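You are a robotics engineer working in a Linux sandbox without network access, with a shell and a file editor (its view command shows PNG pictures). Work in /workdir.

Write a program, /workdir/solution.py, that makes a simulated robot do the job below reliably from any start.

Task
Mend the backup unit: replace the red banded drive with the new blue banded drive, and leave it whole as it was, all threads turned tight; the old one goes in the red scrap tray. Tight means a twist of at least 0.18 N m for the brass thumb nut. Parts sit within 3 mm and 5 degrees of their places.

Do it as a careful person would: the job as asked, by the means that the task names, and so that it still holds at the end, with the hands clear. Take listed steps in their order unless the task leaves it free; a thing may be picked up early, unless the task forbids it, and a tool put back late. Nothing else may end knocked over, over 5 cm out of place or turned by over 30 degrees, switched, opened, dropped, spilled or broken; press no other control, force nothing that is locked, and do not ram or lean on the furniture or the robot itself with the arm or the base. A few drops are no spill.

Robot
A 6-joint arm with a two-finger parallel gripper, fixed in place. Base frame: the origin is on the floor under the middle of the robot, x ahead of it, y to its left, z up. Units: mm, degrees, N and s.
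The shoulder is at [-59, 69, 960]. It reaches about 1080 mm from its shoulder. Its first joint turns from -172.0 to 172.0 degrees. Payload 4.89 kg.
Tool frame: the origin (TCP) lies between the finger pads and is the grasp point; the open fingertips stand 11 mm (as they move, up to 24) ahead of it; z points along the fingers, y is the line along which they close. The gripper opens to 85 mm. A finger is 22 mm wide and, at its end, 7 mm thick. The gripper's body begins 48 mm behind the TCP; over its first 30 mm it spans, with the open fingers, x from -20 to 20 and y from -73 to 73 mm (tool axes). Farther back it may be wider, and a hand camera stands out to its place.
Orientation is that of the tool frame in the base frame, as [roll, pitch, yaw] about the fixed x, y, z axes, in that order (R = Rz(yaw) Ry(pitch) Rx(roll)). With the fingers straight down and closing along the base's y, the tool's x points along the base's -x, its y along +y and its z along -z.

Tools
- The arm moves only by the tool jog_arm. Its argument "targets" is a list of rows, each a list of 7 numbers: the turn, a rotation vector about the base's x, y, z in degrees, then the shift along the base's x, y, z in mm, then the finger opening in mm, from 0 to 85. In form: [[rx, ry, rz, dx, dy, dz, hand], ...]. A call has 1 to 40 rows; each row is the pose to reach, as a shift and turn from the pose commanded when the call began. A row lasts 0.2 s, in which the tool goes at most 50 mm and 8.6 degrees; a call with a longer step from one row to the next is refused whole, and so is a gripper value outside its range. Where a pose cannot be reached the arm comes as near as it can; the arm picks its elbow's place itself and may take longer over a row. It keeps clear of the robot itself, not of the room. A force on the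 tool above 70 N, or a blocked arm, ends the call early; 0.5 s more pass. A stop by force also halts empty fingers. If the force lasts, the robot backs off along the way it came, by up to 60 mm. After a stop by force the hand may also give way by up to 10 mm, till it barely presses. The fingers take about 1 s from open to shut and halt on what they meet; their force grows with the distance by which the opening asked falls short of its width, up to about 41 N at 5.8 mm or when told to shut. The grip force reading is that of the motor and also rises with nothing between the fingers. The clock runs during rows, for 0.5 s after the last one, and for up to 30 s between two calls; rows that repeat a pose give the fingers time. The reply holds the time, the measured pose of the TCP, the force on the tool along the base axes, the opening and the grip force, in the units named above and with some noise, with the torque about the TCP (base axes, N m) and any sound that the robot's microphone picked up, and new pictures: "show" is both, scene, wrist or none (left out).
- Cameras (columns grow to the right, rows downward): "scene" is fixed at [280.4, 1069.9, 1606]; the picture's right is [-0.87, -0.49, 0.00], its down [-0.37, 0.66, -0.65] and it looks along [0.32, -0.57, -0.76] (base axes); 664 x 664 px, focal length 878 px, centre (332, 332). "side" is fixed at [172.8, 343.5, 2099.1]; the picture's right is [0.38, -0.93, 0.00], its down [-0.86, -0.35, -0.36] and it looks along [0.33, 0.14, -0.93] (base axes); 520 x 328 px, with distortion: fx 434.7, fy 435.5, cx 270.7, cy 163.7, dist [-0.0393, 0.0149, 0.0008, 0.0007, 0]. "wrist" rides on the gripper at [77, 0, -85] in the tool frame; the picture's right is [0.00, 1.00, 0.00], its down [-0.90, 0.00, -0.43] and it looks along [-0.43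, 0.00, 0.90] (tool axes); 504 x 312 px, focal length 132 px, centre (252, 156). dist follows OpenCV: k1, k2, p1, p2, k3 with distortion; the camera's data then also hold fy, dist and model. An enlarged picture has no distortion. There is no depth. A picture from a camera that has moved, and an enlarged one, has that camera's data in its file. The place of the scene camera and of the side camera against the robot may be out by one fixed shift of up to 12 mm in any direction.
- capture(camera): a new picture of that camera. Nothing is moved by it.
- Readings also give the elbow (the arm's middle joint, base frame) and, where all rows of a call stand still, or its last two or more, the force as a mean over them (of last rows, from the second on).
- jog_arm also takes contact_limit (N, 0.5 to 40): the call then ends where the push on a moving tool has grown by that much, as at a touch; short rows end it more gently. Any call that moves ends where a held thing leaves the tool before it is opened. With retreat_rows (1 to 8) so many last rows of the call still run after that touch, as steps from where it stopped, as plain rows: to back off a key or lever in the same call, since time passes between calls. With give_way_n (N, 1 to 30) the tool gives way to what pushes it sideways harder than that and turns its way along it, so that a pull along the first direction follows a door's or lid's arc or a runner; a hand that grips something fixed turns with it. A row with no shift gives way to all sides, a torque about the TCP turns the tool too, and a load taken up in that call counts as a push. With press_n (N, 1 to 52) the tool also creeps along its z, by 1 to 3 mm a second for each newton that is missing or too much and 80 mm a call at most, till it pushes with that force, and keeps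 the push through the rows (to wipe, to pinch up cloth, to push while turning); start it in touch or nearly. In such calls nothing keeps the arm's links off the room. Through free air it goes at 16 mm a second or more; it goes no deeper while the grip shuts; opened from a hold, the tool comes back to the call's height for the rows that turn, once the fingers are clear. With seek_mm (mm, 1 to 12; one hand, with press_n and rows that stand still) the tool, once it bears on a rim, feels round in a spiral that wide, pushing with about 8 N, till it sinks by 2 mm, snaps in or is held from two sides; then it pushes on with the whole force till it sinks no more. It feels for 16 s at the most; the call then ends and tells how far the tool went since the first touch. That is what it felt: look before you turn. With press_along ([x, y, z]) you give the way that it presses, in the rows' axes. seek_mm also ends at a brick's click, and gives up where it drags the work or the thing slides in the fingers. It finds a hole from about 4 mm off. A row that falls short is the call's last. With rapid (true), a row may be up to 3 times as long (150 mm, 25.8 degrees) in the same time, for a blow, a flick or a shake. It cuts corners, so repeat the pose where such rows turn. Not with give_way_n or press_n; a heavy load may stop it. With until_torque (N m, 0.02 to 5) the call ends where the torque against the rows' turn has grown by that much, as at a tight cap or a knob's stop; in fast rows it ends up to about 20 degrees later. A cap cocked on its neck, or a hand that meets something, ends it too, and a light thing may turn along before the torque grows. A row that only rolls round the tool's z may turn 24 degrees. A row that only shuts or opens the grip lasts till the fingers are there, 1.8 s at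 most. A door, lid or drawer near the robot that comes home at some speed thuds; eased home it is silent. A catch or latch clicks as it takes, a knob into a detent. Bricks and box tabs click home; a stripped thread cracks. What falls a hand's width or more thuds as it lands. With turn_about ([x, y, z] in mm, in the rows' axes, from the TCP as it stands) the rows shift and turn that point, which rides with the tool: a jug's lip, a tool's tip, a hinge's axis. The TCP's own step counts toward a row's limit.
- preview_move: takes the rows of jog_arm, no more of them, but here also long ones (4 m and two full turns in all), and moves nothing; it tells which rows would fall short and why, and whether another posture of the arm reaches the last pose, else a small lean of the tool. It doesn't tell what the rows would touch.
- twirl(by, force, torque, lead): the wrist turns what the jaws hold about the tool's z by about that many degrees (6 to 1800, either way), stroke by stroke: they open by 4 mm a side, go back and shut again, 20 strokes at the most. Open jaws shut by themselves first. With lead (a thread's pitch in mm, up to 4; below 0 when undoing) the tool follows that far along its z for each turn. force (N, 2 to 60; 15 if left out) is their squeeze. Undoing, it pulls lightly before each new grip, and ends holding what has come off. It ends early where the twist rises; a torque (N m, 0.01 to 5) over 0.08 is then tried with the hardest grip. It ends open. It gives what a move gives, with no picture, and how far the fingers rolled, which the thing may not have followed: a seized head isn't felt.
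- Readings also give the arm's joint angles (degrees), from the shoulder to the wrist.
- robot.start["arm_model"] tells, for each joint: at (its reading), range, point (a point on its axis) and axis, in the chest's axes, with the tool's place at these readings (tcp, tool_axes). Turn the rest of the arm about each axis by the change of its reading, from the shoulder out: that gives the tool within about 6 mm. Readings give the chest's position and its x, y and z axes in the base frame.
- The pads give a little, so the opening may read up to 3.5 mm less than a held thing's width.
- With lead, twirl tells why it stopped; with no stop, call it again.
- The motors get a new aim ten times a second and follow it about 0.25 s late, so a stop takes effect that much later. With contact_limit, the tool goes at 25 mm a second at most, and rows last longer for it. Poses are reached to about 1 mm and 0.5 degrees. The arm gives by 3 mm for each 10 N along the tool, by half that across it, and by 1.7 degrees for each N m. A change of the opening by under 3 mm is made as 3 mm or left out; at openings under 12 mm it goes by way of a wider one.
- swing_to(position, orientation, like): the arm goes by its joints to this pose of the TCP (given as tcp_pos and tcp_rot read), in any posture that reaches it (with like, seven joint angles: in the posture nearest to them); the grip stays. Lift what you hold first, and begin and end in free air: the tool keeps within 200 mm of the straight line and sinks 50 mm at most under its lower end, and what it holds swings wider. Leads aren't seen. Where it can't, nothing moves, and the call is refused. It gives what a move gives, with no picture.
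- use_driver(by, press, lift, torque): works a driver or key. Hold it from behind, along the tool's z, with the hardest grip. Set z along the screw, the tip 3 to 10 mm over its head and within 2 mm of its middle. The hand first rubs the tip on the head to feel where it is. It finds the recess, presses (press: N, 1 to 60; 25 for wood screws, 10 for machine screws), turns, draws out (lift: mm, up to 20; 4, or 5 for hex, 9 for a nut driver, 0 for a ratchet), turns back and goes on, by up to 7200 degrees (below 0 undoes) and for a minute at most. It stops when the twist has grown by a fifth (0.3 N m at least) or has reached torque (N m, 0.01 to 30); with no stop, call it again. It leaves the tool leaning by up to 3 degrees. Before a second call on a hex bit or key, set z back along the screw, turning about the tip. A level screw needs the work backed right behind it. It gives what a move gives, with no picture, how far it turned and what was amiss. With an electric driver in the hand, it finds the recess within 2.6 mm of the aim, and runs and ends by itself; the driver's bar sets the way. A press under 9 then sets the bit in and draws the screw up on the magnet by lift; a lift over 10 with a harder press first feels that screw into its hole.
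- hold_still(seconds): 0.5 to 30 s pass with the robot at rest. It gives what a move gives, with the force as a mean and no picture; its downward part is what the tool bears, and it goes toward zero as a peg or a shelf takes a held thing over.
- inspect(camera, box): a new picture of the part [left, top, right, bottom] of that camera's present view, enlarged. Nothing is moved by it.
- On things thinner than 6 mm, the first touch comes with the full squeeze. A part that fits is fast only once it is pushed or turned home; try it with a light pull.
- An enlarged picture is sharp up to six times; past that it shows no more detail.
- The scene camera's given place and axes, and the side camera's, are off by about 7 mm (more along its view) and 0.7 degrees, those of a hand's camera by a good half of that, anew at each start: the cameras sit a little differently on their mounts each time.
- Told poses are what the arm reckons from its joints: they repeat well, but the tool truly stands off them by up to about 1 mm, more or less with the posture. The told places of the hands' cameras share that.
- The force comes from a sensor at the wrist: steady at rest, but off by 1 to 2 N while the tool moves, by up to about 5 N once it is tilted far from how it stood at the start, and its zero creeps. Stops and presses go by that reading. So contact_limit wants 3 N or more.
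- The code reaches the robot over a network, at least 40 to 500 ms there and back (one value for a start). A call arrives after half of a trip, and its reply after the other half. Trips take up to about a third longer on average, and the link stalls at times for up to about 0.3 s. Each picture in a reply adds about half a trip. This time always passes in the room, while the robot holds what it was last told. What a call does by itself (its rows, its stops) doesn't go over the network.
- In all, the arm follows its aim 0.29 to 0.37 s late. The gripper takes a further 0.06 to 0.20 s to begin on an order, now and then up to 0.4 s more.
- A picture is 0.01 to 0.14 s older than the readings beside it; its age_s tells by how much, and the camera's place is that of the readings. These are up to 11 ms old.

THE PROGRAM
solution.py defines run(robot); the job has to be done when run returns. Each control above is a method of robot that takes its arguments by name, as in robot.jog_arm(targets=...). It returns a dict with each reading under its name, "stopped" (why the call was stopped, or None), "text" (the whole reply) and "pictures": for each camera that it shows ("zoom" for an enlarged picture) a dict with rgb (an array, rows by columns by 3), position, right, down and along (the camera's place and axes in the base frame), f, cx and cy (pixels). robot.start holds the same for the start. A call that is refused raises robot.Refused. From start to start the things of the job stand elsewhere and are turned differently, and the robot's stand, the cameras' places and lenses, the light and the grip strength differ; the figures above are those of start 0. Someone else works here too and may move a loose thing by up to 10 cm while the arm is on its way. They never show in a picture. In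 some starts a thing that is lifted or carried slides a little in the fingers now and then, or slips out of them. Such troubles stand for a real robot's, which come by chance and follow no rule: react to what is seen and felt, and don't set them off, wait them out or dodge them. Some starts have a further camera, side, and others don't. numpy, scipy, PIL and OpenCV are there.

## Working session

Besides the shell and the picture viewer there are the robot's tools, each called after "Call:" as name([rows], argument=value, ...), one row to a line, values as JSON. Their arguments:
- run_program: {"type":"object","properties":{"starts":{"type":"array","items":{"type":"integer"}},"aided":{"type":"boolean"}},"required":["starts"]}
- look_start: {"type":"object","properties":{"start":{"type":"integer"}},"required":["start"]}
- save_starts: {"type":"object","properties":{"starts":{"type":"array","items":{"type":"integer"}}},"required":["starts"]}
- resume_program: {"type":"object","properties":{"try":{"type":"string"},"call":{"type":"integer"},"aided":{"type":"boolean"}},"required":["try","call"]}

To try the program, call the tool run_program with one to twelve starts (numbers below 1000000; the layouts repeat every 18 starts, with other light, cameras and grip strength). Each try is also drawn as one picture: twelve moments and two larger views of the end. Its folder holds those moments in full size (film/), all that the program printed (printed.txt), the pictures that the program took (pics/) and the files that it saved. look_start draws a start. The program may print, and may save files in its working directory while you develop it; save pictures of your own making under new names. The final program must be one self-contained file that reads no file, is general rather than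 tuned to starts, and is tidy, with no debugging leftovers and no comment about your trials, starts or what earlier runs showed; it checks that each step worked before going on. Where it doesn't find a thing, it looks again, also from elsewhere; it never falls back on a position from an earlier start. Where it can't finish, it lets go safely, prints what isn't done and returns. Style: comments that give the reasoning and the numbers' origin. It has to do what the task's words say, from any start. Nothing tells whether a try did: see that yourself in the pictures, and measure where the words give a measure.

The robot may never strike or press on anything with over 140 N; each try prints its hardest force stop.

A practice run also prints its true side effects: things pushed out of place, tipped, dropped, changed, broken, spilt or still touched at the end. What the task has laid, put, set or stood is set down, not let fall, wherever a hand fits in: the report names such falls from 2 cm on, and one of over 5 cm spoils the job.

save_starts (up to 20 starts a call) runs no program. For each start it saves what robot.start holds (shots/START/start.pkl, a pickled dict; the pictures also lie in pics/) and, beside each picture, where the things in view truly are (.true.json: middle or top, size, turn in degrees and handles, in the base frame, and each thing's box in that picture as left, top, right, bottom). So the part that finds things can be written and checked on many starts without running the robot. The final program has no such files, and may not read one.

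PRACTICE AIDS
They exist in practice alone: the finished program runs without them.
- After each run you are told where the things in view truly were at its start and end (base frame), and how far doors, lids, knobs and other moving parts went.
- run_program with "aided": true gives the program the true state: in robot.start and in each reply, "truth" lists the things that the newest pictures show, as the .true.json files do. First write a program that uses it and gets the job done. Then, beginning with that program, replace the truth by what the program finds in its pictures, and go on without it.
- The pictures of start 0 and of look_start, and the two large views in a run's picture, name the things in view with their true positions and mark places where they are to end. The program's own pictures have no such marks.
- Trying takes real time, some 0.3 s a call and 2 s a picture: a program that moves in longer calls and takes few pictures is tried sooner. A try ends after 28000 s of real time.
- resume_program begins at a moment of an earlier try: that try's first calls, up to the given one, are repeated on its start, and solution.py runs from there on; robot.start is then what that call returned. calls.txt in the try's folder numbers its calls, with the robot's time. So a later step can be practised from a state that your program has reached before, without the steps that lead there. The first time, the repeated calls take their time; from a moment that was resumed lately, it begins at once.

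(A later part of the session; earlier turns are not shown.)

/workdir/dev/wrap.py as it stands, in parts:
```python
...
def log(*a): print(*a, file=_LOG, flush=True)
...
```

Call:
run_program(starts=[15,7,11,4,0,1,13,14], aided=true)

```text
start 15: the program ran to its end; ended at 1279 s after 679 calls; force stops 0; side effects: none; picture: runs/013_start15/film.png
truly, at the start (base frame, mm): silver unit lid middle [615.0, 654.0, 859.0], turned -90.0 degrees; blue banded drive middle [615.0, 824.0, 800.0], turned -90.0 degrees; brass thumb nut middle [615.0, 716.0, 883.0], turned -90.0 degrees; brass thumb nut middle [615.0, 592.0, 883.0], turned -90.0 degrees; red scrap tray top [615.0, 449.0, 754.0], turned 90.0 degrees
truly, at the end (base frame, mm): silver unit lid middle [615.0, 655.0, 858.0], turned -90.0 degrees; blue banded drive middle [615.0, 654.0, 810.0], turned -90.0 degrees; brass thumb nut middle [615.0, 716.0, 883.0], turned -171.0 degrees; brass thumb nut middle [615.0, 592.0, 883.0], turned -116.0 degrees; red banded drive middle [616.0, 441.0, 759.0], turned 110.0 degrees; red scrap tray top [616.0, 439.0, 754.0], turned 90.0 degrees; backup unit middle [615.0, 654.0, 817.0], turned -90.0 degrees; repair parts board middle [670.0, 654.0, 760.0], turned -90.0 degrees; red scrap tray middle [616.0, 439.0, 763.0], turned -90.0 degrees; backup unit leaflet middle [962.0, 703.0, 873.0], turned -88.0 degrees
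Trying again: the thumb nut slipped out of the fingers.
Trying again: the thumb nut is not where it was.
Trying again: the thumb nut does not get tight.
Trying again: the thumb nut does not get tight.
Trying again: the thumb nut does not get tight.
The drive is replaced, the unit is closed and both nuts are tight.

start 7: the program ran to its end; ended at 1068 s after 653 calls; force stops 0; side effects: none; picture: runs/013_start7/film.png
truly, at the start (base frame, mm): silver unit lid middle [515.0, 654.0, 859.0], turned -90.0 degrees; blue banded drive middle [515.0, 824.0, 800.0], turned -90.0 degrees; brass thumb nut middle [515.0, 716.0, 883.0], turned -90.0 degrees; brass thumb nut middle [515.0, 592.0, 883.0], turned -90.0 degrees; red scrap tray top [515.0, 449.0, 754.0], turned 90.0 degrees; mini computer middle [545.0, 11.0, 770.0], turned -90.0 degrees; teal staff t-shirt middle [711.0, 217.0, 796.0], its own corners (two of the hem, then the upper outer ends) [[622.0, 243.0, 746.0], [670.0, 224.0, 745.0], [614.0, 157.0, 759.0], [643.0, 167.0, 745.0]], the middle of its top edge [749.0, 220.0, 840.0], 10% lying open; white plug middle [402.0, 96.0, 744.0], turned 0.0 degrees; white washing tub middle [712.0, 217.0, 780.0], turned -90.0 degrees; black plug middle [350.0, 96.0, 745.0], turned 0.0 degrees; test console middle [545.0, -201.0, 796.0], turned -90.0 degrees; blue plug middle [298.0, 98.0, 746.0], turned 0.0 degrees; red plug middle [246.0, 96.0, 745.0], turned 0.0 degrees
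truly, at the end (base frame, mm): silver unit lid middle [515.0, 654.0, 858.0], turned -90.0 degrees; blue banded drive middle [515.0, 654.0, 810.0], turned -90.0 degrees; brass thumb nut middle [515.0, 716.0, 883.0], turned 3.0 degrees; brass thumb nut middle [514.0, 592.0, 883.0], turned -28.0 degrees; red banded drive middle [516.0, 427.0, 759.0], turned 118.0 degrees; red scrap tray top [515.0, 441.0, 754.0], turned 90.0 degrees; backup unit middle [515.0, 654.0, 817.0], turned -91.0 degrees; repair parts board middle [570.0, 654.0, 760.0], turned -90.0 degrees; backup unit leaflet middle [836.0, 648.0, 873.0], turned -97.0 degrees; red scrap tray middle [515.0, 441.0, 763.0], turned -90.0 degrees
Trying again: the lid is not where it was.
Trying again: the lid slipped out of the fingers.
Trying again: the thumb nut does not get tight.
Trying again: the thumb nut does not get tight.
The drive is replaced, the unit is closed and both nuts are tight.

start 11: the program ran to its end; ended at 872 s after 463 calls; force stops 0; side effects: none; picture: runs/013_start11/film.png
truly, at the start (base frame, mm): silver unit lid middle [565.0, 554.0, 859.0], turned -90.0 degrees; blue banded drive middle [565.0, 724.0, 800.0], turned -90.0 degrees; brass thumb nut middle [565.0, 616.0, 883.0], turned -90.0 degrees; brass thumb nut middle [565.0, 492.0, 883.0], turned -90.0 degrees; red scrap tray top [565.0, 349.0, 754.0], turned 90.0 degrees; teal staff t-shirt middle [761.0, 116.0, 796.0], its own corners (two of the hem, then the upper outer ends) [[672.0, 142.0, 746.0], [721.0, 124.0, 745.0], [664.0, 57.0, 759.0], [693.0, 67.0, 745.0]], the middle of its top edge [799.0, 119.0, 840.0], 10% lying open; red scrap tray middle [565.0, 349.0, 763.0], turned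 -90.0 degrees; white washing tub middle [762.0, 117.0, 780.0], turned -90.0 degrees; white plug middle [452.0, -4.0, 744.0], turned 0.0 degrees; mini computer middle [595.0, -89.0, 770.0], turned -90.0 degrees
truly, at the end (base frame, mm): silver unit lid middle [564.0, 554.0, 858.0], turned -90.0 degrees; blue banded drive middle [565.0, 554.0, 810.0], turned -90.0 degrees; brass thumb nut middle [565.0, 616.0, 883.0], turned 9.0 degrees; brass thumb nut middle [565.0, 492.0, 883.0], turned -22.0 degrees; red banded drive middle [565.0, 325.0, 759.0], turned 116.0 degrees; red scrap tray top [564.0, 335.0, 754.0], turned 90.0 degrees; backup unit middle [565.0, 554.0, 817.0], turned -90.0 degrees; repair parts board middle [620.0, 554.0, 760.0], turned -90.0 degrees; backup unit leaflet middle [890.0, 587.0, 873.0], turned -85.0 degrees; red scrap tray middle [564.0, 335.0, 763.0], turned -90.0 degrees
The drive is replaced, the unit is closed and both nuts are tight.

start 4: the program ran to its end; ended at 1831 s after 1033 calls; force stops 0; side effects: none; picture: runs/013_start4/film.png
truly, at the start (base frame, mm): silver unit lid middle [565.0, 704.0, 859.0], turned -90.0 degrees; blue banded drive middle [565.0, 874.0, 800.0], turned -90.0 degrees; brass thumb nut middle [565.0, 766.0, 883.0], turned -90.0 degrees; brass thumb nut middle [565.0, 642.0, 883.0], turned -90.0 degrees; red scrap tray top [565.0, 499.0, 754.0], turned 90.0 degrees
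truly, at the end (base frame, mm): silver unit lid middle [565.0, 705.0, 858.0], turned -91.0 degrees; blue banded drive middle [565.0, 704.0, 810.0], turned -91.0 degrees; brass thumb nut middle [566.0, 766.0, 883.0], turned -76.0 degrees; brass thumb nut middle [564.0, 642.0, 883.0], turned -12.0 degrees; red banded drive middle [566.0, 473.0, 759.0], turned 116.0 degrees; red scrap tray top [565.0, 486.0, 754.0], turned 90.0 degrees; backup unit middle [565.0, 704.0, 817.0], turned -91.0 degrees; repair parts board middle [620.0, 704.0, 760.0], turned -90.0 degrees; red scrap tray middle [565.0, 486.0, 763.0], turned -90.0 degrees; backup unit leaflet middle [899.0, 722.0, 873.0], turned -85.0 degrees
Trying again: the thumb nut does not get tight.
Trying again: the thumb nut does not get tight.
Trying again: the thumb nut does not get tight.
Trying again: the thumb nut does not get tight.
Trying again: the thumb nut does not get tight.
Trying again: the thumb nut does not get tight.
Trying again: the thumb nut does not get tight.
Trying again: the thumb nut does not get tight.
Trying again: the thumb nut does not get tight.
The drive is replaced, the unit is closed and both nuts are tight.

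start 0: the program ran to its end; ended at 1088 s after 666 calls; force stops 0; side effects: none; picture: runs/013_start0/film.png
truly, at the start (base frame, mm): silver unit lid middle [615.0, 604.0, 859.0], turned -90.0 degrees; blue banded drive middle [615.0, 774.0, 800.0], turned -90.0 degrees; brass thumb nut middle [615.0, 666.0, 883.0], turned -90.0 degrees; brass thumb nut middle [615.0, 542.0, 883.0], turned -90.0 degrees; red scrap tray top [615.0, 399.0, 754.0], turned 90.0 degrees
truly, at the end (base frame, mm): silver unit lid middle [615.0, 605.0, 858.0], turned -91.0 degrees; blue banded drive middle [615.0, 604.0, 810.0], turned -91.0 degrees; brass thumb nut middle [616.0, 666.0, 883.0], turned -1.0 degrees; brass thumb nut middle [614.0, 542.0, 883.0], turned -20.0 degrees; red banded drive middle [616.0, 387.0, 759.0], turned 110.0 degrees; red scrap tray top [615.0, 382.0, 754.0], turned 90.0 degrees; backup unit middle [615.0, 604.0, 817.0], turned -91.0 degrees; repair parts board middle [670.0, 604.0, 760.0], turned -90.0 degrees; red scrap tray middle [615.0, 382.0, 763.0], turned -90.0 degrees; backup unit leaflet middle [943.0, 535.0, 873.0], turned -81.0 degrees
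Trying again: the lid slipped out of the fingers.
Trying again: the thumb nut does not get tight.
Trying again: the thumb nut does not get tight.
Trying again: the thumb nut does not get tight.
The drive is replaced, the unit is closed and both nuts are tight.

start 1: the program ran to its end; ended at 1216 s after 702 calls; force stops 0; side effects: none; picture: runs/013_start1/film.png
truly, at the start (base frame, mm): silver unit lid middle [515.0, 654.0, 859.0], turned -90.0 degrees; blue banded drive middle [515.0, 824.0, 800.0], turned -90.0 degrees; brass thumb nut middle [515.0, 716.0, 883.0], turned -90.0 degrees; brass thumb nut middle [515.0, 592.0, 883.0], turned -90.0 degrees; red scrap tray top [515.0, 449.0, 754.0], turned 90.0 degrees
truly, at the end (base frame, mm): silver unit lid middle [515.0, 655.0, 858.0], turned -91.0 degrees; blue banded drive middle [515.0, 654.0, 810.0], turned -90.0 degrees; brass thumb nut middle [516.0, 716.0, 883.0], turned 152.0 degrees; brass thumb nut middle [515.0, 592.0, 883.0], turned -28.0 degrees; red banded drive middle [515.0, 447.0, 759.0], turned 107.0 degrees; red scrap tray top [515.0, 429.0, 754.0], turned 90.0 degrees; backup unit middle [515.0, 654.0, 817.0], turned -90.0 degrees; repair parts board middle [570.0, 654.0, 760.0], turned -90.0 degrees; red scrap tray middle [515.0, 429.0, 763.0], turned -90.0 degrees; backup unit leaflet middle [850.0, 606.0, 873.0], turned -89.0 degrees
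Trying again: the red banded drive slipped out of the fingers.
Trying again: the thumb nut slipped out of the fingers.
Trying again: the thumb nut slipped out of the fingers.
Trying again: the thumb nut is not where it was.
Trying again: the thumb nut does not get tight.
Trying again: the thumb nut does not get tight.
The drive is replaced, the unit is closed and both nuts are tight.

start 13: the program ran to its end; ended at 1235 s after 664 calls; force stops 0; side effects: none; picture: runs/013_start13/film.png
truly, at the start (base frame, mm): silver unit lid middle [515.0, 604.0, 859.0], turned -90.0 degrees; blue banded drive middle [515.0, 774.0, 800.0], turned -90.0 degrees; brass thumb nut middle [515.0, 666.0, 883.0], turned -90.0 degrees; brass thumb nut middle [515.0, 542.0, 883.0], turned -90.0 degrees; red scrap tray top [515.0, 399.0, 754.0], turned 90.0 degrees
truly, at the end (base frame, mm): silver unit lid middle [515.0, 604.0, 858.0], turned -91.0 degrees; blue banded drive middle [515.0, 604.0, 810.0], turned -91.0 degrees; brass thumb nut middle [516.0, 666.0, 883.0], turned 1.0 degrees; brass thumb nut middle [514.0, 542.0, 883.0], turned -2.0 degrees; red banded drive middle [515.0, 392.0, 759.0], turned 112.0 degrees; red scrap tray top [515.0, 392.0, 754.0], turned 90.0 degrees; backup unit middle [515.0, 604.0, 817.0], turned -91.0 degrees; repair parts board middle [570.0, 604.0, 760.0], turned -90.0 degrees; red scrap tray middle [515.0, 392.0, 763.0], turned -90.0 degrees; backup unit leaflet middle [868.0, 560.0, 873.0], turned -93.0 degrees
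Trying again: the thumb nut does not get tight.
Trying again: the thumb nut does not get tight.
The drive is replaced, the unit is closed and both nuts are tight.

start 14: the program ran to its end; ended at 1691 s after 932 calls; force stops 0; side effects: none; picture: runs/013_start14/film.png
truly, at the start (base frame, mm): silver unit lid middle [565.0, 604.0, 859.0], turned -90.0 degrees; blue banded drive middle [565.0, 774.0, 800.0], turned -90.0 degrees; brass thumb nut middle [565.0, 666.0, 883.0], turned -90.0 degrees; brass thumb nut middle [565.0, 542.0, 883.0], turned -90.0 degrees; red scrap tray top [565.0, 399.0, 754.0], turned 90.0 degrees; red scrap tray middle [565.0, 399.0, 763.0], turned -90.0 degrees; white plug middle [452.0, 46.0, 744.0], turned 0.0 degrees; black plug middle [400.0, 46.0, 745.0], turned 0.0 degrees; blue plug middle [348.0, 48.0, 746.0], turned 0.0 degrees
truly, at the end (base frame, mm): silver unit lid middle [564.0, 604.0, 858.0], turned -91.0 degrees; blue banded drive middle [564.0, 605.0, 810.0], turned -91.0 degrees; brass thumb nut middle [565.0, 667.0, 883.0], turned -3.0 degrees; brass thumb nut middle [563.0, 543.0, 883.0], turned -7.0 degrees; red banded drive middle [567.0, 376.0, 759.0], turned 114.0 degrees; red scrap tray top [565.0, 382.0, 754.0], turned 90.0 degrees; backup unit middle [564.0, 605.0, 817.0], turned -91.0 degrees; repair parts board middle [620.0, 604.0, 760.0], turned -90.0 degrees; backup unit leaflet middle [881.0, 587.0, 873.0], turned -85.0 degrees; red scrap tray middle [565.0, 382.0, 763.0], turned -90.0 degrees
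Trying again: the thumb nut does not get tight.
Trying again: the thumb nut does not get tight.
Trying again: the thumb nut does not get tight.
Trying again: the thumb nut does not get tight.
Trying again: the thumb nut does not get tight.
Trying again: the thumb nut does not get tight.
Trying again: the thumb nut does not get tight.
Trying again: the thumb nut does not get tight.
Trying again: the thumb nut does not get tight.
The drive is replaced, the unit is closed and both nuts are tight.
```

```bash
cd /workdir; for s in 15 7 11 4 0 1 13 14; do echo "== $s"; grep -E '^(> (run_down|tighten|refit_nut|nut_height)|!!|   < nut_height)' runs/013_start$s/log.txt | awk '/refit_nut/{f=1} f' | tr '\n' ';' | sed 's/thumb nut//g; s/> nut_height[^;]*;//g; s/Mishap the  does not get tight/NT/g' | cut -c1-900; echo; done
```

```text
== 15
> refit_nut  [62.0];   < nut_height 5.44;> run_down  [];   < nut_height 0.0;> refit_nut  [-62.0];!! Mishap the  is not where it was;> refit_nut  [-62.0];   < nut_height 5.27;> run_down  [];   < nut_height 0.0;> tighten  [-62.0];!! NT;> tighten  [-62.0];!! NT;> tighten  [-62.0];> tighten  [62.0];!! NT;> tighten  [62.0];

== 7
> refit_nut  [62.0];   < nut_height 5.3;> run_down  [];   < nut_height 0.0;> refit_nut  [-62.0];   < nut_height 5.06;> run_down  [];   < nut_height 0.75;> tighten  [-62.0];!! NT;> tighten  [-62.0];> tighten  [62.0];!! NT;> tighten  [62.0];

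== 11
> refit_nut  [62.0];   < nut_height 5.81;> run_down  [];   < nut_height 0.0;> refit_nut  [-62.0];   < nut_height 5.44;> run_down  [];   < nut_height 0.0;> tighten  [-62.0];> tighten  [62.0];

== 4
> refit_nut  [62.0];   < nut_height 5.66;> run_down  [];   < nut_height 0.0;> refit_nut  [-62.0];   < nut_height 5.52;> run_down  [];   < nut_height 0.0;> tighten  [-62.0];!! NT;> tighten  [-62.0];!! NT;> tighten  [-62.0];!! NT;> tighten  [-62.0];!! NT;> tighten  [-62.0];!! NT;> tighten  [-62.0];!! NT;> tighten  [-62.0];!! NT;> tighten  [-62.0];> tighten  [62.0];!! NT;> tighten  [62.0];!! NT;> tighten  [62.0];

== 0
> refit_nut  [62.0];   < nut_height 5.23;> run_down  [];   < nut_height 0.0;> refit_nut  [-62.0];   < nut_height 5.14;> run_down  [];   < nut_height 0.0;> tighten  [-62.0];!! NT;> tighten  [-62.0];> tighten  [62.0];!! NT;> tighten  [62.0];!! NT;> tighten  [62.0];

== 1
> refit_nut  [62.0];!! Mishap the  slipped out of the fingers;> refit_nut  [62.0];!! Mishap the  slipped out of the fingers;> refit_nut  [62.0];!! Mishap the  is not where it was;> refit_nut  [62.0];   < nut_height 5.87;> run_down  [];   < nut_height 0.1;> refit_nut  [-62.0];   < nut_height 5.68;> run_down  [];   < nut_height 0.12;> tighten  [-62.0];!! NT;> tighten  [-62.0];> tighten  [62.0];!! NT;> tighten  [62.0];

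== 13
> refit_nut  [62.0];   < nut_height 5.51;> run_down  [];   < nut_height 0.0;> refit_nut  [-62.0];   < nut_height 5.52;> run_down  [];   < nut_height 0.0;> tighten  [-62.0];!! NT;> tighten  [-62.0];> tighten  [62.0];!! NT;> tighten  [62.0];

== 14
> refit_nut  [62.0];   < nut_height 5.91;> run_down  [];   < nut_height 0.0;> refit_nut  [-62.0];   < nut_height 5.66;> run_down  [];   < nut_height 0.0;> tighten  [-62.0];!! NT;> tighten  [-62.0];!! NT;> tighten  [-62.0];!! NT;> tighten  [-62.0];!! NT;> tighten  [-62.0];!! NT;> tighten  [-62.0];> tighten  [62.0];!! NT;> tighten  [62.0];!! NT;> tighten  [62.0];!! NT;> tighten  [62.0];!! NT;> tighten  [62.0];
```

View /workdir/runs/013_start14/film.png

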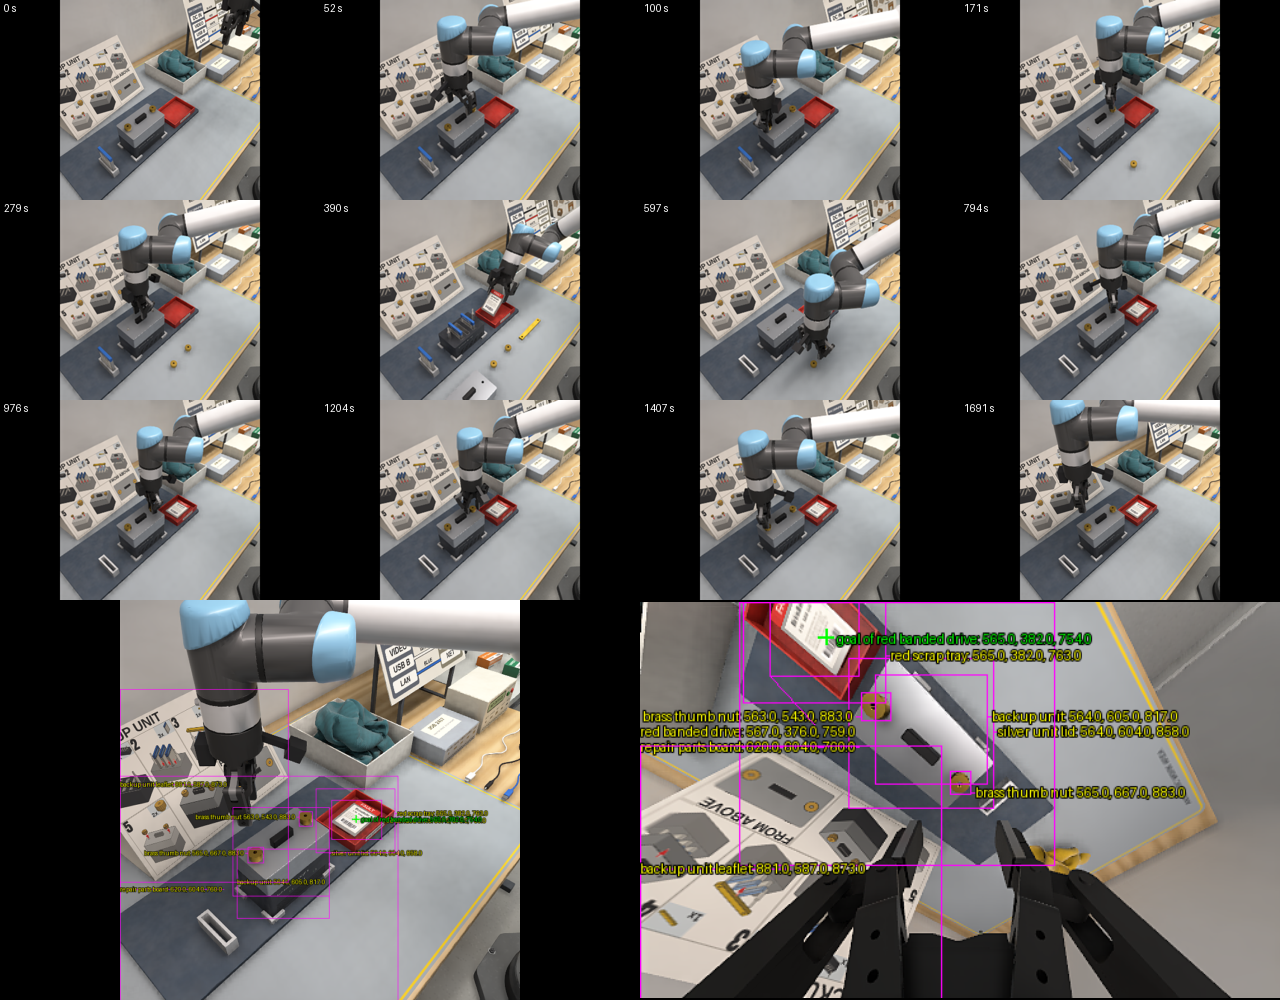

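```bash
cd /workdir; awk '/> run_down/{c++} c==2' runs/013_start14/log.txt | cut -c1-170 | head -90
```

```text
> run_down  []
  #369 t783.9 [565.1 542.6 906.4] [179.9, -0.2, 21.2] F [-0.4  1.   0.1] Mz 0.01 w 38.0  
  #370 t793.7 [565.2 542.5 905.5] [-179.9, -0.2, 52.9] F [-0.5  0.5  3.5] Mz 0.03 w 26.1  
  #371 t798.1 [565.  542.4 905.1] [179.8, 0.0, 21.3] F [-0.8  0.3  0.8] Mz 0.01 w 38.3  
  #372 t806.3 [565.  542.2 904.1] [179.9, -0.1, 52.6] F [-0.7 -0.2  4.3] Mz 0.03 w 26.1  
  #373 t811.0 [565.2 542.4 904.5] [179.9, -0.2, 21.1] F [-0.1 -0.4  0.5] Mz 0.02 w 38.3  
  #374 t818.8 [565.1 542.5 903.6] [180.0, -0.3, 52.9] F [-0.5  0.2  4.2] Mz 0.04 w 26.1  
  #375 t823.2 [565.  542.6 903.5] [179.9, 0.1, 21.0] F [-0.7  0.3  1.1] Mz 0.03 w 38.3  
  #376 t831.5 [565.1 542.4 902.5] [180.0, -0.2, 52.9] F [-0.4  0.9  3.4] Mz 0.03 w 26.1  
  #377 t836.1 [564.9 542.4 902.8] [-180.0, -0.3, 21.3] F [-1.2  1.   1.2] Mz 0.00 w 38.3  
  #378 t845.5 [565.  542.3 902. ] [-180.0, -0.3, 52.9] F [-1.3  0.6  3.6] Mz 0.05 w 26.1  
  #379 t850.1 [565.  542.9 901.5] [179.9, 0.0, 21.1] F [-0.5  0.7  0.9] Mz 0.01 w 38.3  
  #380 t859.7 [565.1 542.5 900.8] [179.9, -0.3, 52.7] F [0.1 1.7 3.6] Mz 0.04 w 25.5  
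  #381 t864.3 [564.9 542.8 901.5] [179.9, 0.0, 21.2] F [-0.4  1.1  0.4] Mz 0.00 w 38.3  
  #382 t871.3 [564.8 542.4 901. ] [179.8, 0.0, -178.9] F [-1.6  0.3  0.7] Mz -0.08 w 25.5 stopped in row 20: the torque grew by th 
  #383 t873.3 [564.7 542.5 901.1] [179.8, 0.1, -142.6] F [-0.4  0.8  1.5] Mz 0.00 w 38.3  
  #384 t874.7 [564.5 542.1 931.6] [179.8, 0.0, -143.2] F [-0.9  0.8  0.9] Mz -0.02 w 38.3  
> nut_height thumb nut [-62.0]
    fit65 share 0.88 moved [ 0.1 -0.1 -3.2] rv[0. 0. 0.] -> [564.9 542.2 893. ] yaw 90.1 tilt 0.0  (0.0s)
   < confirm [564.9 542.2 893. ] yaw 90.1 tilt 0.0 TRUE [565.0, 666.0, 883.0] y42.0 t0 | [565.0, 542.0, 883.0] y39.0 t0
   < nut_height 0.0
> tighten thumb nut [-62.0]
  #387 t878.1 [565.8 542.2 932.7] [-179.7, 0.1, -142.7] F [-0.8  0.3  1.1] Mz -0.01 w 38.3  
  #388 t880.5 [564.6 542.3 900.9] [179.8, 0.0, -143.2] F [-1.3  0.3  0.9] Mz 0.01 w 38.3  
  #389 t881.9 [564.5 542.2 900.9] [179.8, 0.0, -143.2] F [-1.4  0.6  0.5] Mz 0.02 w 38.3  
  #390 t883.5 [564.7 542.1 901. ] [-179.9, 0.0, -97.7] F [-0.2  0.5  0.5] Mz 0.01 w 38.3  
> twist  []
   < twist 0.010
  #392 t886.6 [565. 542. 901.] [-179.9, 0.0, -101.4] F [-0.5  0.4  0.5] Mz 0.13 w 25.2  
> twist  []
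   < twist 0.060
  #394 t889.4 [565. 542. 901.] [-179.8, 0.0, -105.6] F [-1.4 -0.4  1.2] Mz 0.19 w 25.2  
> twist  []
   < twist 0.100
  #396 t892.1 [565. 542. 901.] [-179.8, 0.0, -109.5] F [-0.7  1.6  0.4] Mz 0.22 w 25.2  
> twist  []
   < twist 0.080
  #398 t894.9 [565. 542. 901.] [-179.8, 0.0, -113.4] F [-0.7  1.8  0.9] Mz 0.26 w 25.2  
> twist  []
   < twist 0.160
  #400 t897.7 [564.9 542.  900.9] [-179.8, 0.0, -117.2] F [-1.7  0.3  0.8] Mz 0.28 w 25.2  
> twist  []
   < twist 0.150
  #402 t900.4 [564.9 542.  900.8] [-179.8, 0.0, -121.0] F [-1.2 -0.4  0.8] Mz 0.38 w 25.2  
> twist  []
   < twist 0.220
  #404 t903.2 [564.9 542.  900.7] [-179.8, 0.0, -125.0] F [-0.7  0.1  0.7] Mz 0.50 w 25.2  
> twist  []
   < twist 0.280
  #406 t906.0 [564.8 541.9 900.5] [-179.7, 0.0, -129.0] F [-1.4 -0.2  0.8] Mz 0.51 w 25.5  
> twist  []
   < twist 0.190
  #408 t909.6 [564.6 542.2 900.1] [-179.8, -0.1, -133.5] F [-0.8  0.6 -0.5] Mz 0.24 w 25.5  
> twist  []
   < twist 0.190
  #410 t912.4 [564.7 542.3 899.8] [-179.9, -0.2, -137.3] F [-0.9  1.1 -2.1] Mz 0.33 w 26.1  
> twist  []
   < twist 0.100
  #412 t915.1 [564.7 542.4 899.6] [-179.9, -0.2, -141.4] F [-1.1  0.2 -1.9] Mz 0.25 w 26.1  
> twist  []
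   < twist 0.120
  #414 t917.9 [564.7 542.2 899.3] [-180.0, -0.3, -145.8] F [-1.   0.5 -1.8] Mz 0.19 w 25.5  
> twist  []
   < twist -0.030
  #416 t920.7 [564.8 542.3 899.3] [180.0, -0.3, -149.8] F [ 0.   0.7 -2.7] Mz 0.11 w 25.5  
> twist  []
   < twist -0.050
  #418 t923.4 [564.9 542.3 899.4] [-180.0, -0.3, -153.4] F [-1.2  0.3 -1.9] Mz 0.19 w 25.2  
> twist  []
   < twist 0.140
  #420 t926.2 [565.  542.4 899.5] [180.0, -0.3, -157.1] F [-1.1  0.  -2. ] Mz 0.39 w 25.2  
> twist  []
   < twist 0.140
  #422 t929.0 [565.1 542.4 899.6] [180.0, -0.3, -160.8] F [-0.4 -0.1 -1.5] Mz 0.47 w 25.5  
> twist  []
   < twist 0.270
  #424 t931.7 [565.2 542.4 899.4] [-180.0, -0.4, -165.3] F [-1.1  0.  -1.9] Mz 0.38 w 25.5  
> twist  []
   < twist 0.160
  #426 t934.5 [565.4 542.4 899.5] [-180.0, -0.4, -169.2] F [-0.2  0.2 -2.4] Mz 0.31 w 26.1  
> twist  []
   < twist 0.200
  #428 t937.2 [564.8 542.6 899.4] [179.9, -0.4, -173.3] F [-1.2  0.9 -1.9] Mz 0.23 w 26.1  
> twist  []
   < twist 0.070
  #430 t940.0 [565.1 542.6 899.4] [180.0, -0.3, -177.8] F [-0.5  0.2 -2.1] Mz 0.17 w 25.5  
> twist  []
   < twist -0.010
  #432 t942.8 [565.2 542.6 899.4] [-180.0, -0.3, 178.2] F [-0.9  0.  -2.3] Mz 0.14 w 25.5  
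> twist  []
```

```bash
cd /workdir; for s in 14 11 7 4; do echo "== $s"; awk '/> tighten/{f=1} f' runs/013_start$s/log.txt | grep -E '^(> tighten|!!|   < twist)' | sed 's/   < twist *//; s/> tighten thumb nut/\n/; s/!! Mishap.*/NT/' | tr '\n' ' ' | sed 's/\[/\n[/g'; echo; done
```

```text
== 14
  
[-62.0] 0.010 0.060 0.100 0.080 0.160 0.150 0.220 0.280 0.190 0.190 0.100 0.120 -0.030 -0.050 0.140 0.140 0.270 0.160 0.200 0.070 -0.010 -0.050 -0.030 0.170 0.210 NT   
[-62.0] -0.000 0.170 0.180 0.220 0.190 0.070 0.050 -0.090 0.080 0.270 0.170 0.260 0.120 0.020 -0.010 -0.010 0.030 0.240 0.210 0.140 0.090 0.020 0.049 0.058 0.220 NT   
[-62.0] -0.000 0.170 0.219 0.309 0.198 0.150 0.016 0.001 -0.091 0.120 0.138 0.199 0.148 0.071 0.140 -0.060 -0.090 0.070 0.250 0.200 0.081 0.100 0.059 -0.041 -0.041 NT   
[-62.0] -0.000 -0.050 0.131 0.188 0.249 0.240 0.200 0.059 0.009 -0.011 0.150 0.260 0.240 0.180 0.170 0.000 -0.090 0.050 0.230 0.199 0.151 0.139 0.159 0.099 -0.001 NT   
[-62.0] 0.020 -0.041 0.009 0.231 0.223 0.201 0.191 0.161 0.040 -0.020 0.040 0.220 0.230 0.290 0.130 0.030 0.020 -0.050 0.020 0.250 0.230 0.130 0.170 0.070 -0.020 NT   
[-62.0] -0.020 0.070 0.039 0.039 0.268 0.350 -0.000   
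[62.0] -0.000 0.044 0.034 0.083 0.023 0.073 0.062 0.160 0.160 0.252 0.241 0.179 0.069 -0.010 0.040 0.040 0.172 0.220 0.130 0.130 0.150 0.058 0.009 0.040 0.179 NT   
[62.0] -0.010 0.121 0.191 0.171 0.181 0.100 0.111 0.013 -0.077 0.109 0.211 0.260 0.190 0.060 -0.000 -0.060 0.010 0.100 0.230 0.160 0.160 0.070 0.010 -0.080 -0.040 NT   
[62.0] 0.000 0.011 0.100 0.229 0.210 0.180 0.129 0.110 0.059 -0.011 0.029 0.189 0.139 0.140 0.058 -0.050 -0.070 -0.090 0.109 0.260 0.170 0.130 0.100 -0.000 -0.029 NT   
[62.0] -0.010 0.059 -0.019 0.120 0.240 0.180 0.230 0.210 0.050 -0.030 0.020 0.140 0.200 0.200 0.190 0.070 0.040 0.009 -0.019 0.150 0.260 0.171 0.090 0.140 -0.040 NT   
[62.0] -0.020 0.060 -0.020 -0.050 0.210 0.300 -0.030 
== 11
  
[-62.0] -0.001 0.049 0.120 0.119 0.110 0.160 0.219 0.210 0.250 0.149 0.109 0.209 0.069 0.068 0.109 0.348 -0.001   
[62.0] -0.009 0.039 0.059 0.080 0.120 0.150 0.200 0.220 0.290 0.330 -0.019 
== 7
  
[-62.0] 0.010 0.100 0.100 0.080 0.050 0.150 0.180 0.230 0.240 0.260 0.250 0.220 0.110 0.120 -0.020 -0.010 0.110 0.270 0.230 0.230 0.170 0.130 0.130 0.079 0.180 NT   
[-62.0] 0.010 0.170 0.160 0.270 0.240 0.160 0.140 0.140 -0.010 0.120 0.209 0.279 0.230 0.140 0.180 0.110 0.080 0.120 0.280 0.380 0.000   
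[62.0] 0.010 0.040 0.060 0.040 0.060 0.090 0.090 0.130 0.130 0.220 0.230 0.130 0.130 0.110 0.100 -0.000 -0.080 0.160 0.190 0.200 0.160 0.190 0.080 0.120 -0.030 NT   
[62.0] 0.010 0.060 0.120 0.210 0.270 0.230 0.200 0.220 0.140 0.030 0.100 0.270 0.330 0.260 0.110 0.220 0.090 -0.020 0.100 0.270 0.330 0.010 
== 4
  
[-62.0] -0.000 0.030 0.060 0.020 0.090 0.140 0.210 0.170 0.150 0.290 0.160 0.100 0.150 0.020 -0.030 -0.070 0.140 0.210 0.151 0.200 0.059 0.029 -0.042 -0.002 0.109 NT   
[-62.0] -0.000 0.140 0.160 0.220 0.220 0.090 0.160 0.110 -0.110 0.080 0.269 0.190 0.140 0.059 0.039 -0.021 -0.111 0.040 0.239 0.189 0.120 0.099 0.099 -0.002 -0.091 NT   
[-62.0] 0.010 -0.010 0.050 0.120 0.210 0.149 0.099 0.070 0.010 -0.140 0.120 0.199 0.270 0.140 0.070 0.009 -0.080 -0.080 0.210 0.280 0.210 0.180 0.130 0.030 -0.070 NT   
[-62.0] -0.000 0.080 0.000 0.110 0.190 0.300 0.150 0.200 0.040 -0.020 -0.111 0.121 0.230 0.310 0.239 0.160 0.089 -0.020 -0.051 0.080 0.300 0.160 0.130 0.079 0.029 NT   
[-62.0] 0.000 0.131 0.061 0.001 0.200 0.280 0.250 0.140 0.180 0.109 0.008 0.000 0.129 0.269 0.200 0.150 0.139 0.080 0.018 0.011 0.229 0.250 0.190 0.180 0.140 NT   
[-62.0] -0.000 0.230 0.109 -0.009 -0.020 0.130 0.289 0.291 0.120 0.077 0.060 -0.021 0.101 0.130 0.260 0.220 0.178 0.121 0.040 0.021 0.020 0.170 0.260 0.240 0.151 NT   
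[-62.0] -0.010 0.252 0.202 0.141 0.011 0.010 0.262 0.261 0.230 0.131 0.081 -0.070 -0.100 0.129 0.289 0.218 0.189 0.128 0.030 -0.061 -0.001 0.179 0.239 0.147 0.168 NT   
[-62.0] 0.000 0.271 0.160 0.122 0.041 0.018 0.139 0.300 0.229 0.160 0.100 0.089 -0.081 0.011 0.230 0.330 -0.010   
[62.0] -0.010 0.060 0.060 0.071 0.103 0.108 0.139 0.204 0.293 0.188 0.162 0.157 0.026 0.091 -0.086 0.172 0.191 0.280 0.210 0.169 0.058 0.104 -0.029 0.181 0.260 NT   
[62.0] -0.052 0.150 0.234 0.284 0.014 0.152 0.149 0.083 0.049 0.058 0.276 0.296 0.264 0.160 0.099 0.131 0.041 0.160 0.152 0.210 0.220 0.209 0.230 0.098 0.043 0.132 NT   
[62.0] -0.011 -0.073 0.200 0.279 0.255 0.253 0.132 0.085 0.036 0.037 0.227 0.287 0.223 0.261 0.127 0.097 0.046 0.035 0.240 0.311 -0.010 
```

```bash
cd /workdir; cat > dev/t15.py <<'EOF'
import re,sys
for s in sys.argv[2:]:
    L=open(f'runs/{sys.argv[1]}_start{s}/log.txt').read().split('> tighten thumb nut ')[1:]
    seen=set()
    for blk in L:
        key=blk.split('\n')[0]
        if key in seen: continue
        seen.add(key)
        rows=re.findall(r'Mz (\S+) w (\S+)',blk)
        print(s,key,' '.join(m for m,w in rows if float(w)<30))
EOF
python3 dev/t15.py 013 15 7 11 4 0 1 13 14; grep -hE 'crack|thud|snap|click' runs/013_*/log.txt | cut -c1-200; grep -h 'grip_force' -r runs/013_start14/calls.txt | head -3; head -5 runs/013_start14/calls.txt
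```

```text
15 [-62.0] 0.15 0.15 0.24 0.34 0.40 0.36 0.33 0.28 0.21 0.16 0.16 0.35 0.41 0.47 0.48 0.27 0.33 0.28 0.21 0.13 0.22 0.40 0.49 0.38
15 [62.0] 0.20 0.26 0.27 0.24 0.18 0.15 0.31 0.37 0.42 0.47 0.49 0.44 0.38 0.34 0.28 0.22 0.19 0.42 0.54 0.44 0.40 0.35 0.28 0.21
7 [-62.0] 0.23 0.19 0.13 0.18 0.28 0.30 0.36 0.44 0.46 0.38 0.34 0.29 0.23 0.15 0.09 0.31 0.45 0.38 0.33 0.29 0.22 0.17 0.15 0.32
7 [62.0] 0.10 0.14 0.08 0.17 0.22 0.27 0.28 0.38 0.41 0.43 0.34 0.35 0.27 0.22 0.17 -0.06 0.27 0.41 0.37 0.33 0.28 0.22 0.15 0.06
11 [-62.0] 0.13 0.19 0.20 0.28 0.38 0.33 0.52 0.45 0.38 0.24 0.28 0.19 0.20 0.42 0.53
11 [62.0] 0.10 0.15 0.18 0.27 0.35 0.37 0.45 0.50 0.51
4 [-62.0] 0.10 0.16 0.12 0.25 0.26 0.34 0.38 0.36 0.52 0.44 0.35 0.27 0.17 0.10 0.11 0.30 0.47 0.37 0.34 0.24 0.18 0.09 0.13 0.27
4 [62.0] 0.14 0.08 0.12 0.24 0.27 0.32 0.37 0.45 0.35 0.31 0.24 0.18 0.15 0.01 0.30 0.45 0.44 0.37 0.26 0.20 0.14 0.02 0.28 0.47
0 [-62.0] 0.10 0.13 0.12 0.24 0.28 0.26 0.22 0.13 0.06 0.13 0.30 0.39 0.41 0.35 0.30 0.24 0.18 0.11 0.04 0.24 0.40 0.36 0.28 0.23
0 [62.0] 0.08 0.12 0.13 0.21 0.24 0.28 0.40 0.40 0.39 0.34 0.27 0.20 0.14 0.06 0.18 0.38 0.37 0.17 0.27 0.19 0.12 -0.01 0.19 0.37
1 [-62.0] 0.11 0.12 0.09 0.18 0.22 0.26 0.34 0.45 0.44 0.54 0.35 0.17 0.24 0.17 0.08 0.17 0.31 0.46 0.35 0.28 0.19 0.16 0.08 0.18
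1 [62.0] 0.09 0.08 0.04 0.04 0.16 0.20 0.26 0.29 0.37 0.38 0.42 0.36 0.30 0.24 0.18 0.10 0.12 0.28 0.40 0.38 0.32 0.24 0.18 0.08
13 [-62.0] 0.15 0.16 0.23 0.22 0.31 0.36 0.43 0.52 0.57 0.39 0.47 0.39 0.31 0.24 0.17 0.20 0.43 0.56 0.44 0.38 0.32 0.24 0.17 0.19
13 [62.0] 0.13 0.17 0.11 0.08 0.23 0.24 0.32 0.38 0.45 0.54 0.56 0.43 0.39 0.31 0.21 0.16 0.19 0.40 0.55 0.42 0.40 0.32 0.24 0.15
14 [-62.0] 0.13 0.19 0.22 0.26 0.28 0.38 0.50 0.51 0.24 0.33 0.25 0.19 0.11 0.19 0.39 0.47 0.38 0.31 0.23 0.17 0.14 0.19 0.38 0.49
14 [62.0] 0.11 0.10 0.19 0.20 0.25 0.26 0.40 0.40 0.42 0.35 0.28 0.19 0.11 0.11 0.15 0.36 0.46 0.31 0.29 0.20 0.15 0.11 0.15 0.33
  #230 t418.2 [615.8 603.6 884.1] [179.9, 0.1, 179.8] F [-2.6 -2.5 14.4] Mz -0.04 w 0.0  snap
  #269 t489.3 [515.6 654.1 884.4] [179.6, 0.1, -179.8] F [-2.7 -2.  14.7] Mz -0.02 w 0.0  snap
  #239 t437.1 [566.  554.  884.1] [179.6, 0.0, 180.0] F [-2.1 -2.5 17. ] Mz 0.00 w 0.0  snap
  #311 t575.3 [514.8 604.9 883.7] [179.5, -0.1, 179.8] F [-2.6 -2.9 15.8] Mz 0.00 w 0.0  snap
  #237 t496.1 [565.1 604.4 883.7] [179.9, 0.0, -179.9] F [-3.2 -2.1 15.9] Mz 0.03 w 0.0  snap
  #270 t550.9 [615.1 653.8 884.1] [180.0, 0.1, -179.5] F [-1.4 -2.4 14.7] Mz 0.01 w 0.0  snap
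  #266 t592.0 [565.8 704.5 884.1] [179.8, -0.1, 179.9] F [-1.5 -2.1 14.6] Mz 0.02 w 0.0  snap
  #244 t425.6 [514.9 654.6 884.8] [179.8, 0.1, -179.8] F [-2.3 -1.8 15.6] Mz -0.07 w 0.0  snap
1 2.9 s jog_arm
2 4.2 s hold_still
3 4.6 s inspect
4 6.4 s jog_arm
5 7.8 s hold_still
```

```bash
cd /workdir; for s in 15 7 11 4 0 1 13 14; do echo "== $s"; awk '/> run_down/{f=1} f' runs/013_start$s/log.txt | grep -B3 -E '^   < nut_height 0' | grep confirm | sed 's/.*TRUE//'; grep 'torque grew' runs/013_start$s/log.txt | cut -c1-140; done; sed -n '/> undo/,+8p' runs/013_start14/log.txt | head -12
```

```text
== 15
 [615.0, 716.0, 883.0] y-144.0 t0 | [450.0, 745.0, 753.0] y1.0 t90
 [615.0, 716.0, 883.0] y-143.0 t0 | [615.0, 592.0, 883.0] y-78.0 t0
  #384 t826.8 [610.3 717.1 904.3] [-179.8, 20.4, 170.2] F [ 1.4 -2.9  1.1] Mz -0.02 w 25.3 stopped in row 19: the torque grew by th 
  #474 t1020.3 [615.4 592.1 901.8] [-179.9, 0.3, -180.0] F [0.8 0.2 0.4] Mz -0.09 w 25.3 stopped in row 20: the torque grew by th 
== 7
 [514.0, 716.0, 883.0] y40.0 t0 | [351.0, 745.0, 750.0] y45.0 t0
 [515.0, 716.0, 883.0] y40.0 t0 | [515.0, 592.0, 883.0] y-2.0 t0
  #390 t695.8 [514.2 716.5 902.6] [179.9, 0.3, -164.0] F [0.  1.1 0.3] Mz -0.08 w 25.6 stopped in row 20: the torque grew by th 
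  #437 t816.1 [514.7 592.4 902.7] [179.9, -0.1, -169.3] F [-0.2  0.6  0.9] Mz -0.17 w 25.2 stopped in row 21: the torque grew by th 
== 11
 [565.0, 616.0, 883.0] y41.0 t0 | [401.0, 646.0, 750.0] y47.0 t0
 [565.0, 616.0, 883.0] y41.0 t0 | [565.0, 492.0, 883.0] y10.0 t0
  #337 t642.0 [565.5 615.7 902.2] [179.9, 0.2, -173.8] F [ 1.  -1.7  0.9] Mz -0.09 w 26.0 stopped in row 21: the torque grew by th 
  #387 t776.9 [565.3 491.5 901.5] [180.0, -0.1, 179.3] F [ 0.1 -1.8  0.3] Mz -0.09 w 25.5 stopped in row 20: the torque grew by th 
== 4
 [565.0, 766.0, 883.0] y-49.0 t0 | [400.0, 613.0, 750.0] y48.0 t0
 [565.0, 766.0, 883.0] y-49.0 t0 | [565.0, 642.0, 883.0] y34.0 t0
  #384 t889.7 [566.8 761.  904.2] [179.9, 20.4, -69.4] F [-1.7  0.3  1.5] Mz -0.12 w 25.6 stopped in row 4: the torque grew by the 
  #434 t1021.8 [564.6 642.  902. ] [179.8, 0.0, -176.8] F [1.  1.1 0.5] Mz -0.12 w 26.0 stopped in row 21: the torque grew by th 
== 0
 [615.0, 666.0, 883.0] y40.0 t0 | [455.0, 696.0, 750.0] y49.0 t0
 [615.0, 666.0, 883.0] y40.0 t0 | [615.0, 542.0, 883.0] y13.0 t0
  #355 t654.5 [615.4 665.8 902.3] [-179.8, 0.0, -170.8] F [-0.2  0.4  0.3] Mz -0.12 w 25.9 stopped in row 20: the torque grew by th 
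  #405 t777.6 [614.9 541.7 901.7] [-179.7, 0.0, 178.4] F [-0.5  0.4  0.4] Mz -0.12 w 25.3 stopped in row 21: the torque grew by th 
== 1
 [515.0, 716.0, 883.0] y-173.0 t0 | [351.0, 750.0, 750.0] y46.0 t0
 [515.0, 716.0, 883.0] y-173.0 t0 | [515.0, 592.0, 883.0] y7.0 t0
  #468 t843.1 [515.7 716.2 900.6] [-179.9, 0.1, -166.0] F [-1.2  0.8  0.1] Mz -0.11 w 25.6 stopped in row 20: the torque grew by th 
  #515 t977.1 [515.8 592.1 901.7] [-180.0, 0.0, -169.7] F [0.1 0.6 0.5] Mz -0.14 w 26.0 stopped in row 20: the torque grew by th 
== 13
 [515.0, 666.0, 883.0] y36.0 t0 | [351.0, 528.0, 750.0] y48.0 t0
 [515.0, 666.0, 883.0] y36.0 t0 | [515.0, 542.0, 883.0] y38.0 t0
  #411 t804.1 [515.2 666.3 901.1] [179.9, -0.1, -170.6] F [1.9 0.6 0.4] Mz -0.12 w 25.9 stopped in row 21: the torque grew by th 
  #460 t944.5 [515.1 542.1 900.2] [179.8, 0.3, -176.1] F [-0.1 -1.  -0.4] Mz -0.10 w 25.9 stopped in row 21: the torque grew by th 
== 14
 [565.0, 666.0, 883.0] y42.0 t0 | [405.0, 511.0, 750.0] y48.0 t0
 [565.0, 666.0, 883.0] y42.0 t0 | [565.0, 542.0, 883.0] y39.0 t0
  #336 t730.7 [565.1 666.2 901.3] [179.8, -0.2, -168.2] F [0.6 0.2 1. ] Mz -0.07 w 26.1 stopped in row 21: the torque grew by th 
  #382 t871.3 [564.8 542.4 901. ] [179.8, 0.0, -178.9] F [-1.6  0.3  0.7] Mz -0.08 w 25.5 stopped in row 20: the torque grew by th 
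> undo  []
  #51 t77.2 [564.6 666.4 901.1] [-179.7, 0.0, 58.9] F [ 0.  -0.5  0. ] Mz 0.02 w 37.7  
  #52 t81.8 [564.4 666.4 901.8] [-179.7, -0.2, 27.0] F [ 0.4 -0.2 -0.3] Mz -0.01 w 26.1  
  #53 t86.4 [564.4 666.1 901.8] [-179.9, -0.1, 58.9] F [ 0.1 -0.1  0.4] Mz 0.01 w 37.7  
  #54 t91.2 [564.2 665.9 903.1] [-179.8, 0.0, 27.1] F [-1.5  2.3  0.5] Mz -0.01 w 26.1  
  #55 t95.6 [564.4 665.7 903. ] [-179.8, 0.0, 58.8] F [0.4 0.4 0.8] Mz 0.00 w 38.0  
  #56 t100.4 [564.5 666.2 903.8] [-179.7, 0.0, 26.8] F [-1.5  2.2  0.9] Mz -0.02 w 26.1  
  #57 t104.9 [564.7 666.  903.5] [-179.8, -0.1, 58.7] F [-0.3  0.   1. ] Mz 0.01 w 37.7  
  #58 t109.5 [564.5 666.2 904.5] [-179.9, -0.1, 26.9] F [ 0.  -0.2  0.3] Mz -0.02 w 26.1  
> undo  []
  #89 t182.1 [564.9 542.6 901.3] [-179.9, 0.1, 52.9] F [ 0.1 -0.3  0.2] Mz 0.01 w 38.3  
  #90 t186.9 [565.1 542.4 902.4] [-179.9, 0.0, 20.9] F [-0.3 -0.1 -0.2] Mz -0.02 w 25.5  
```

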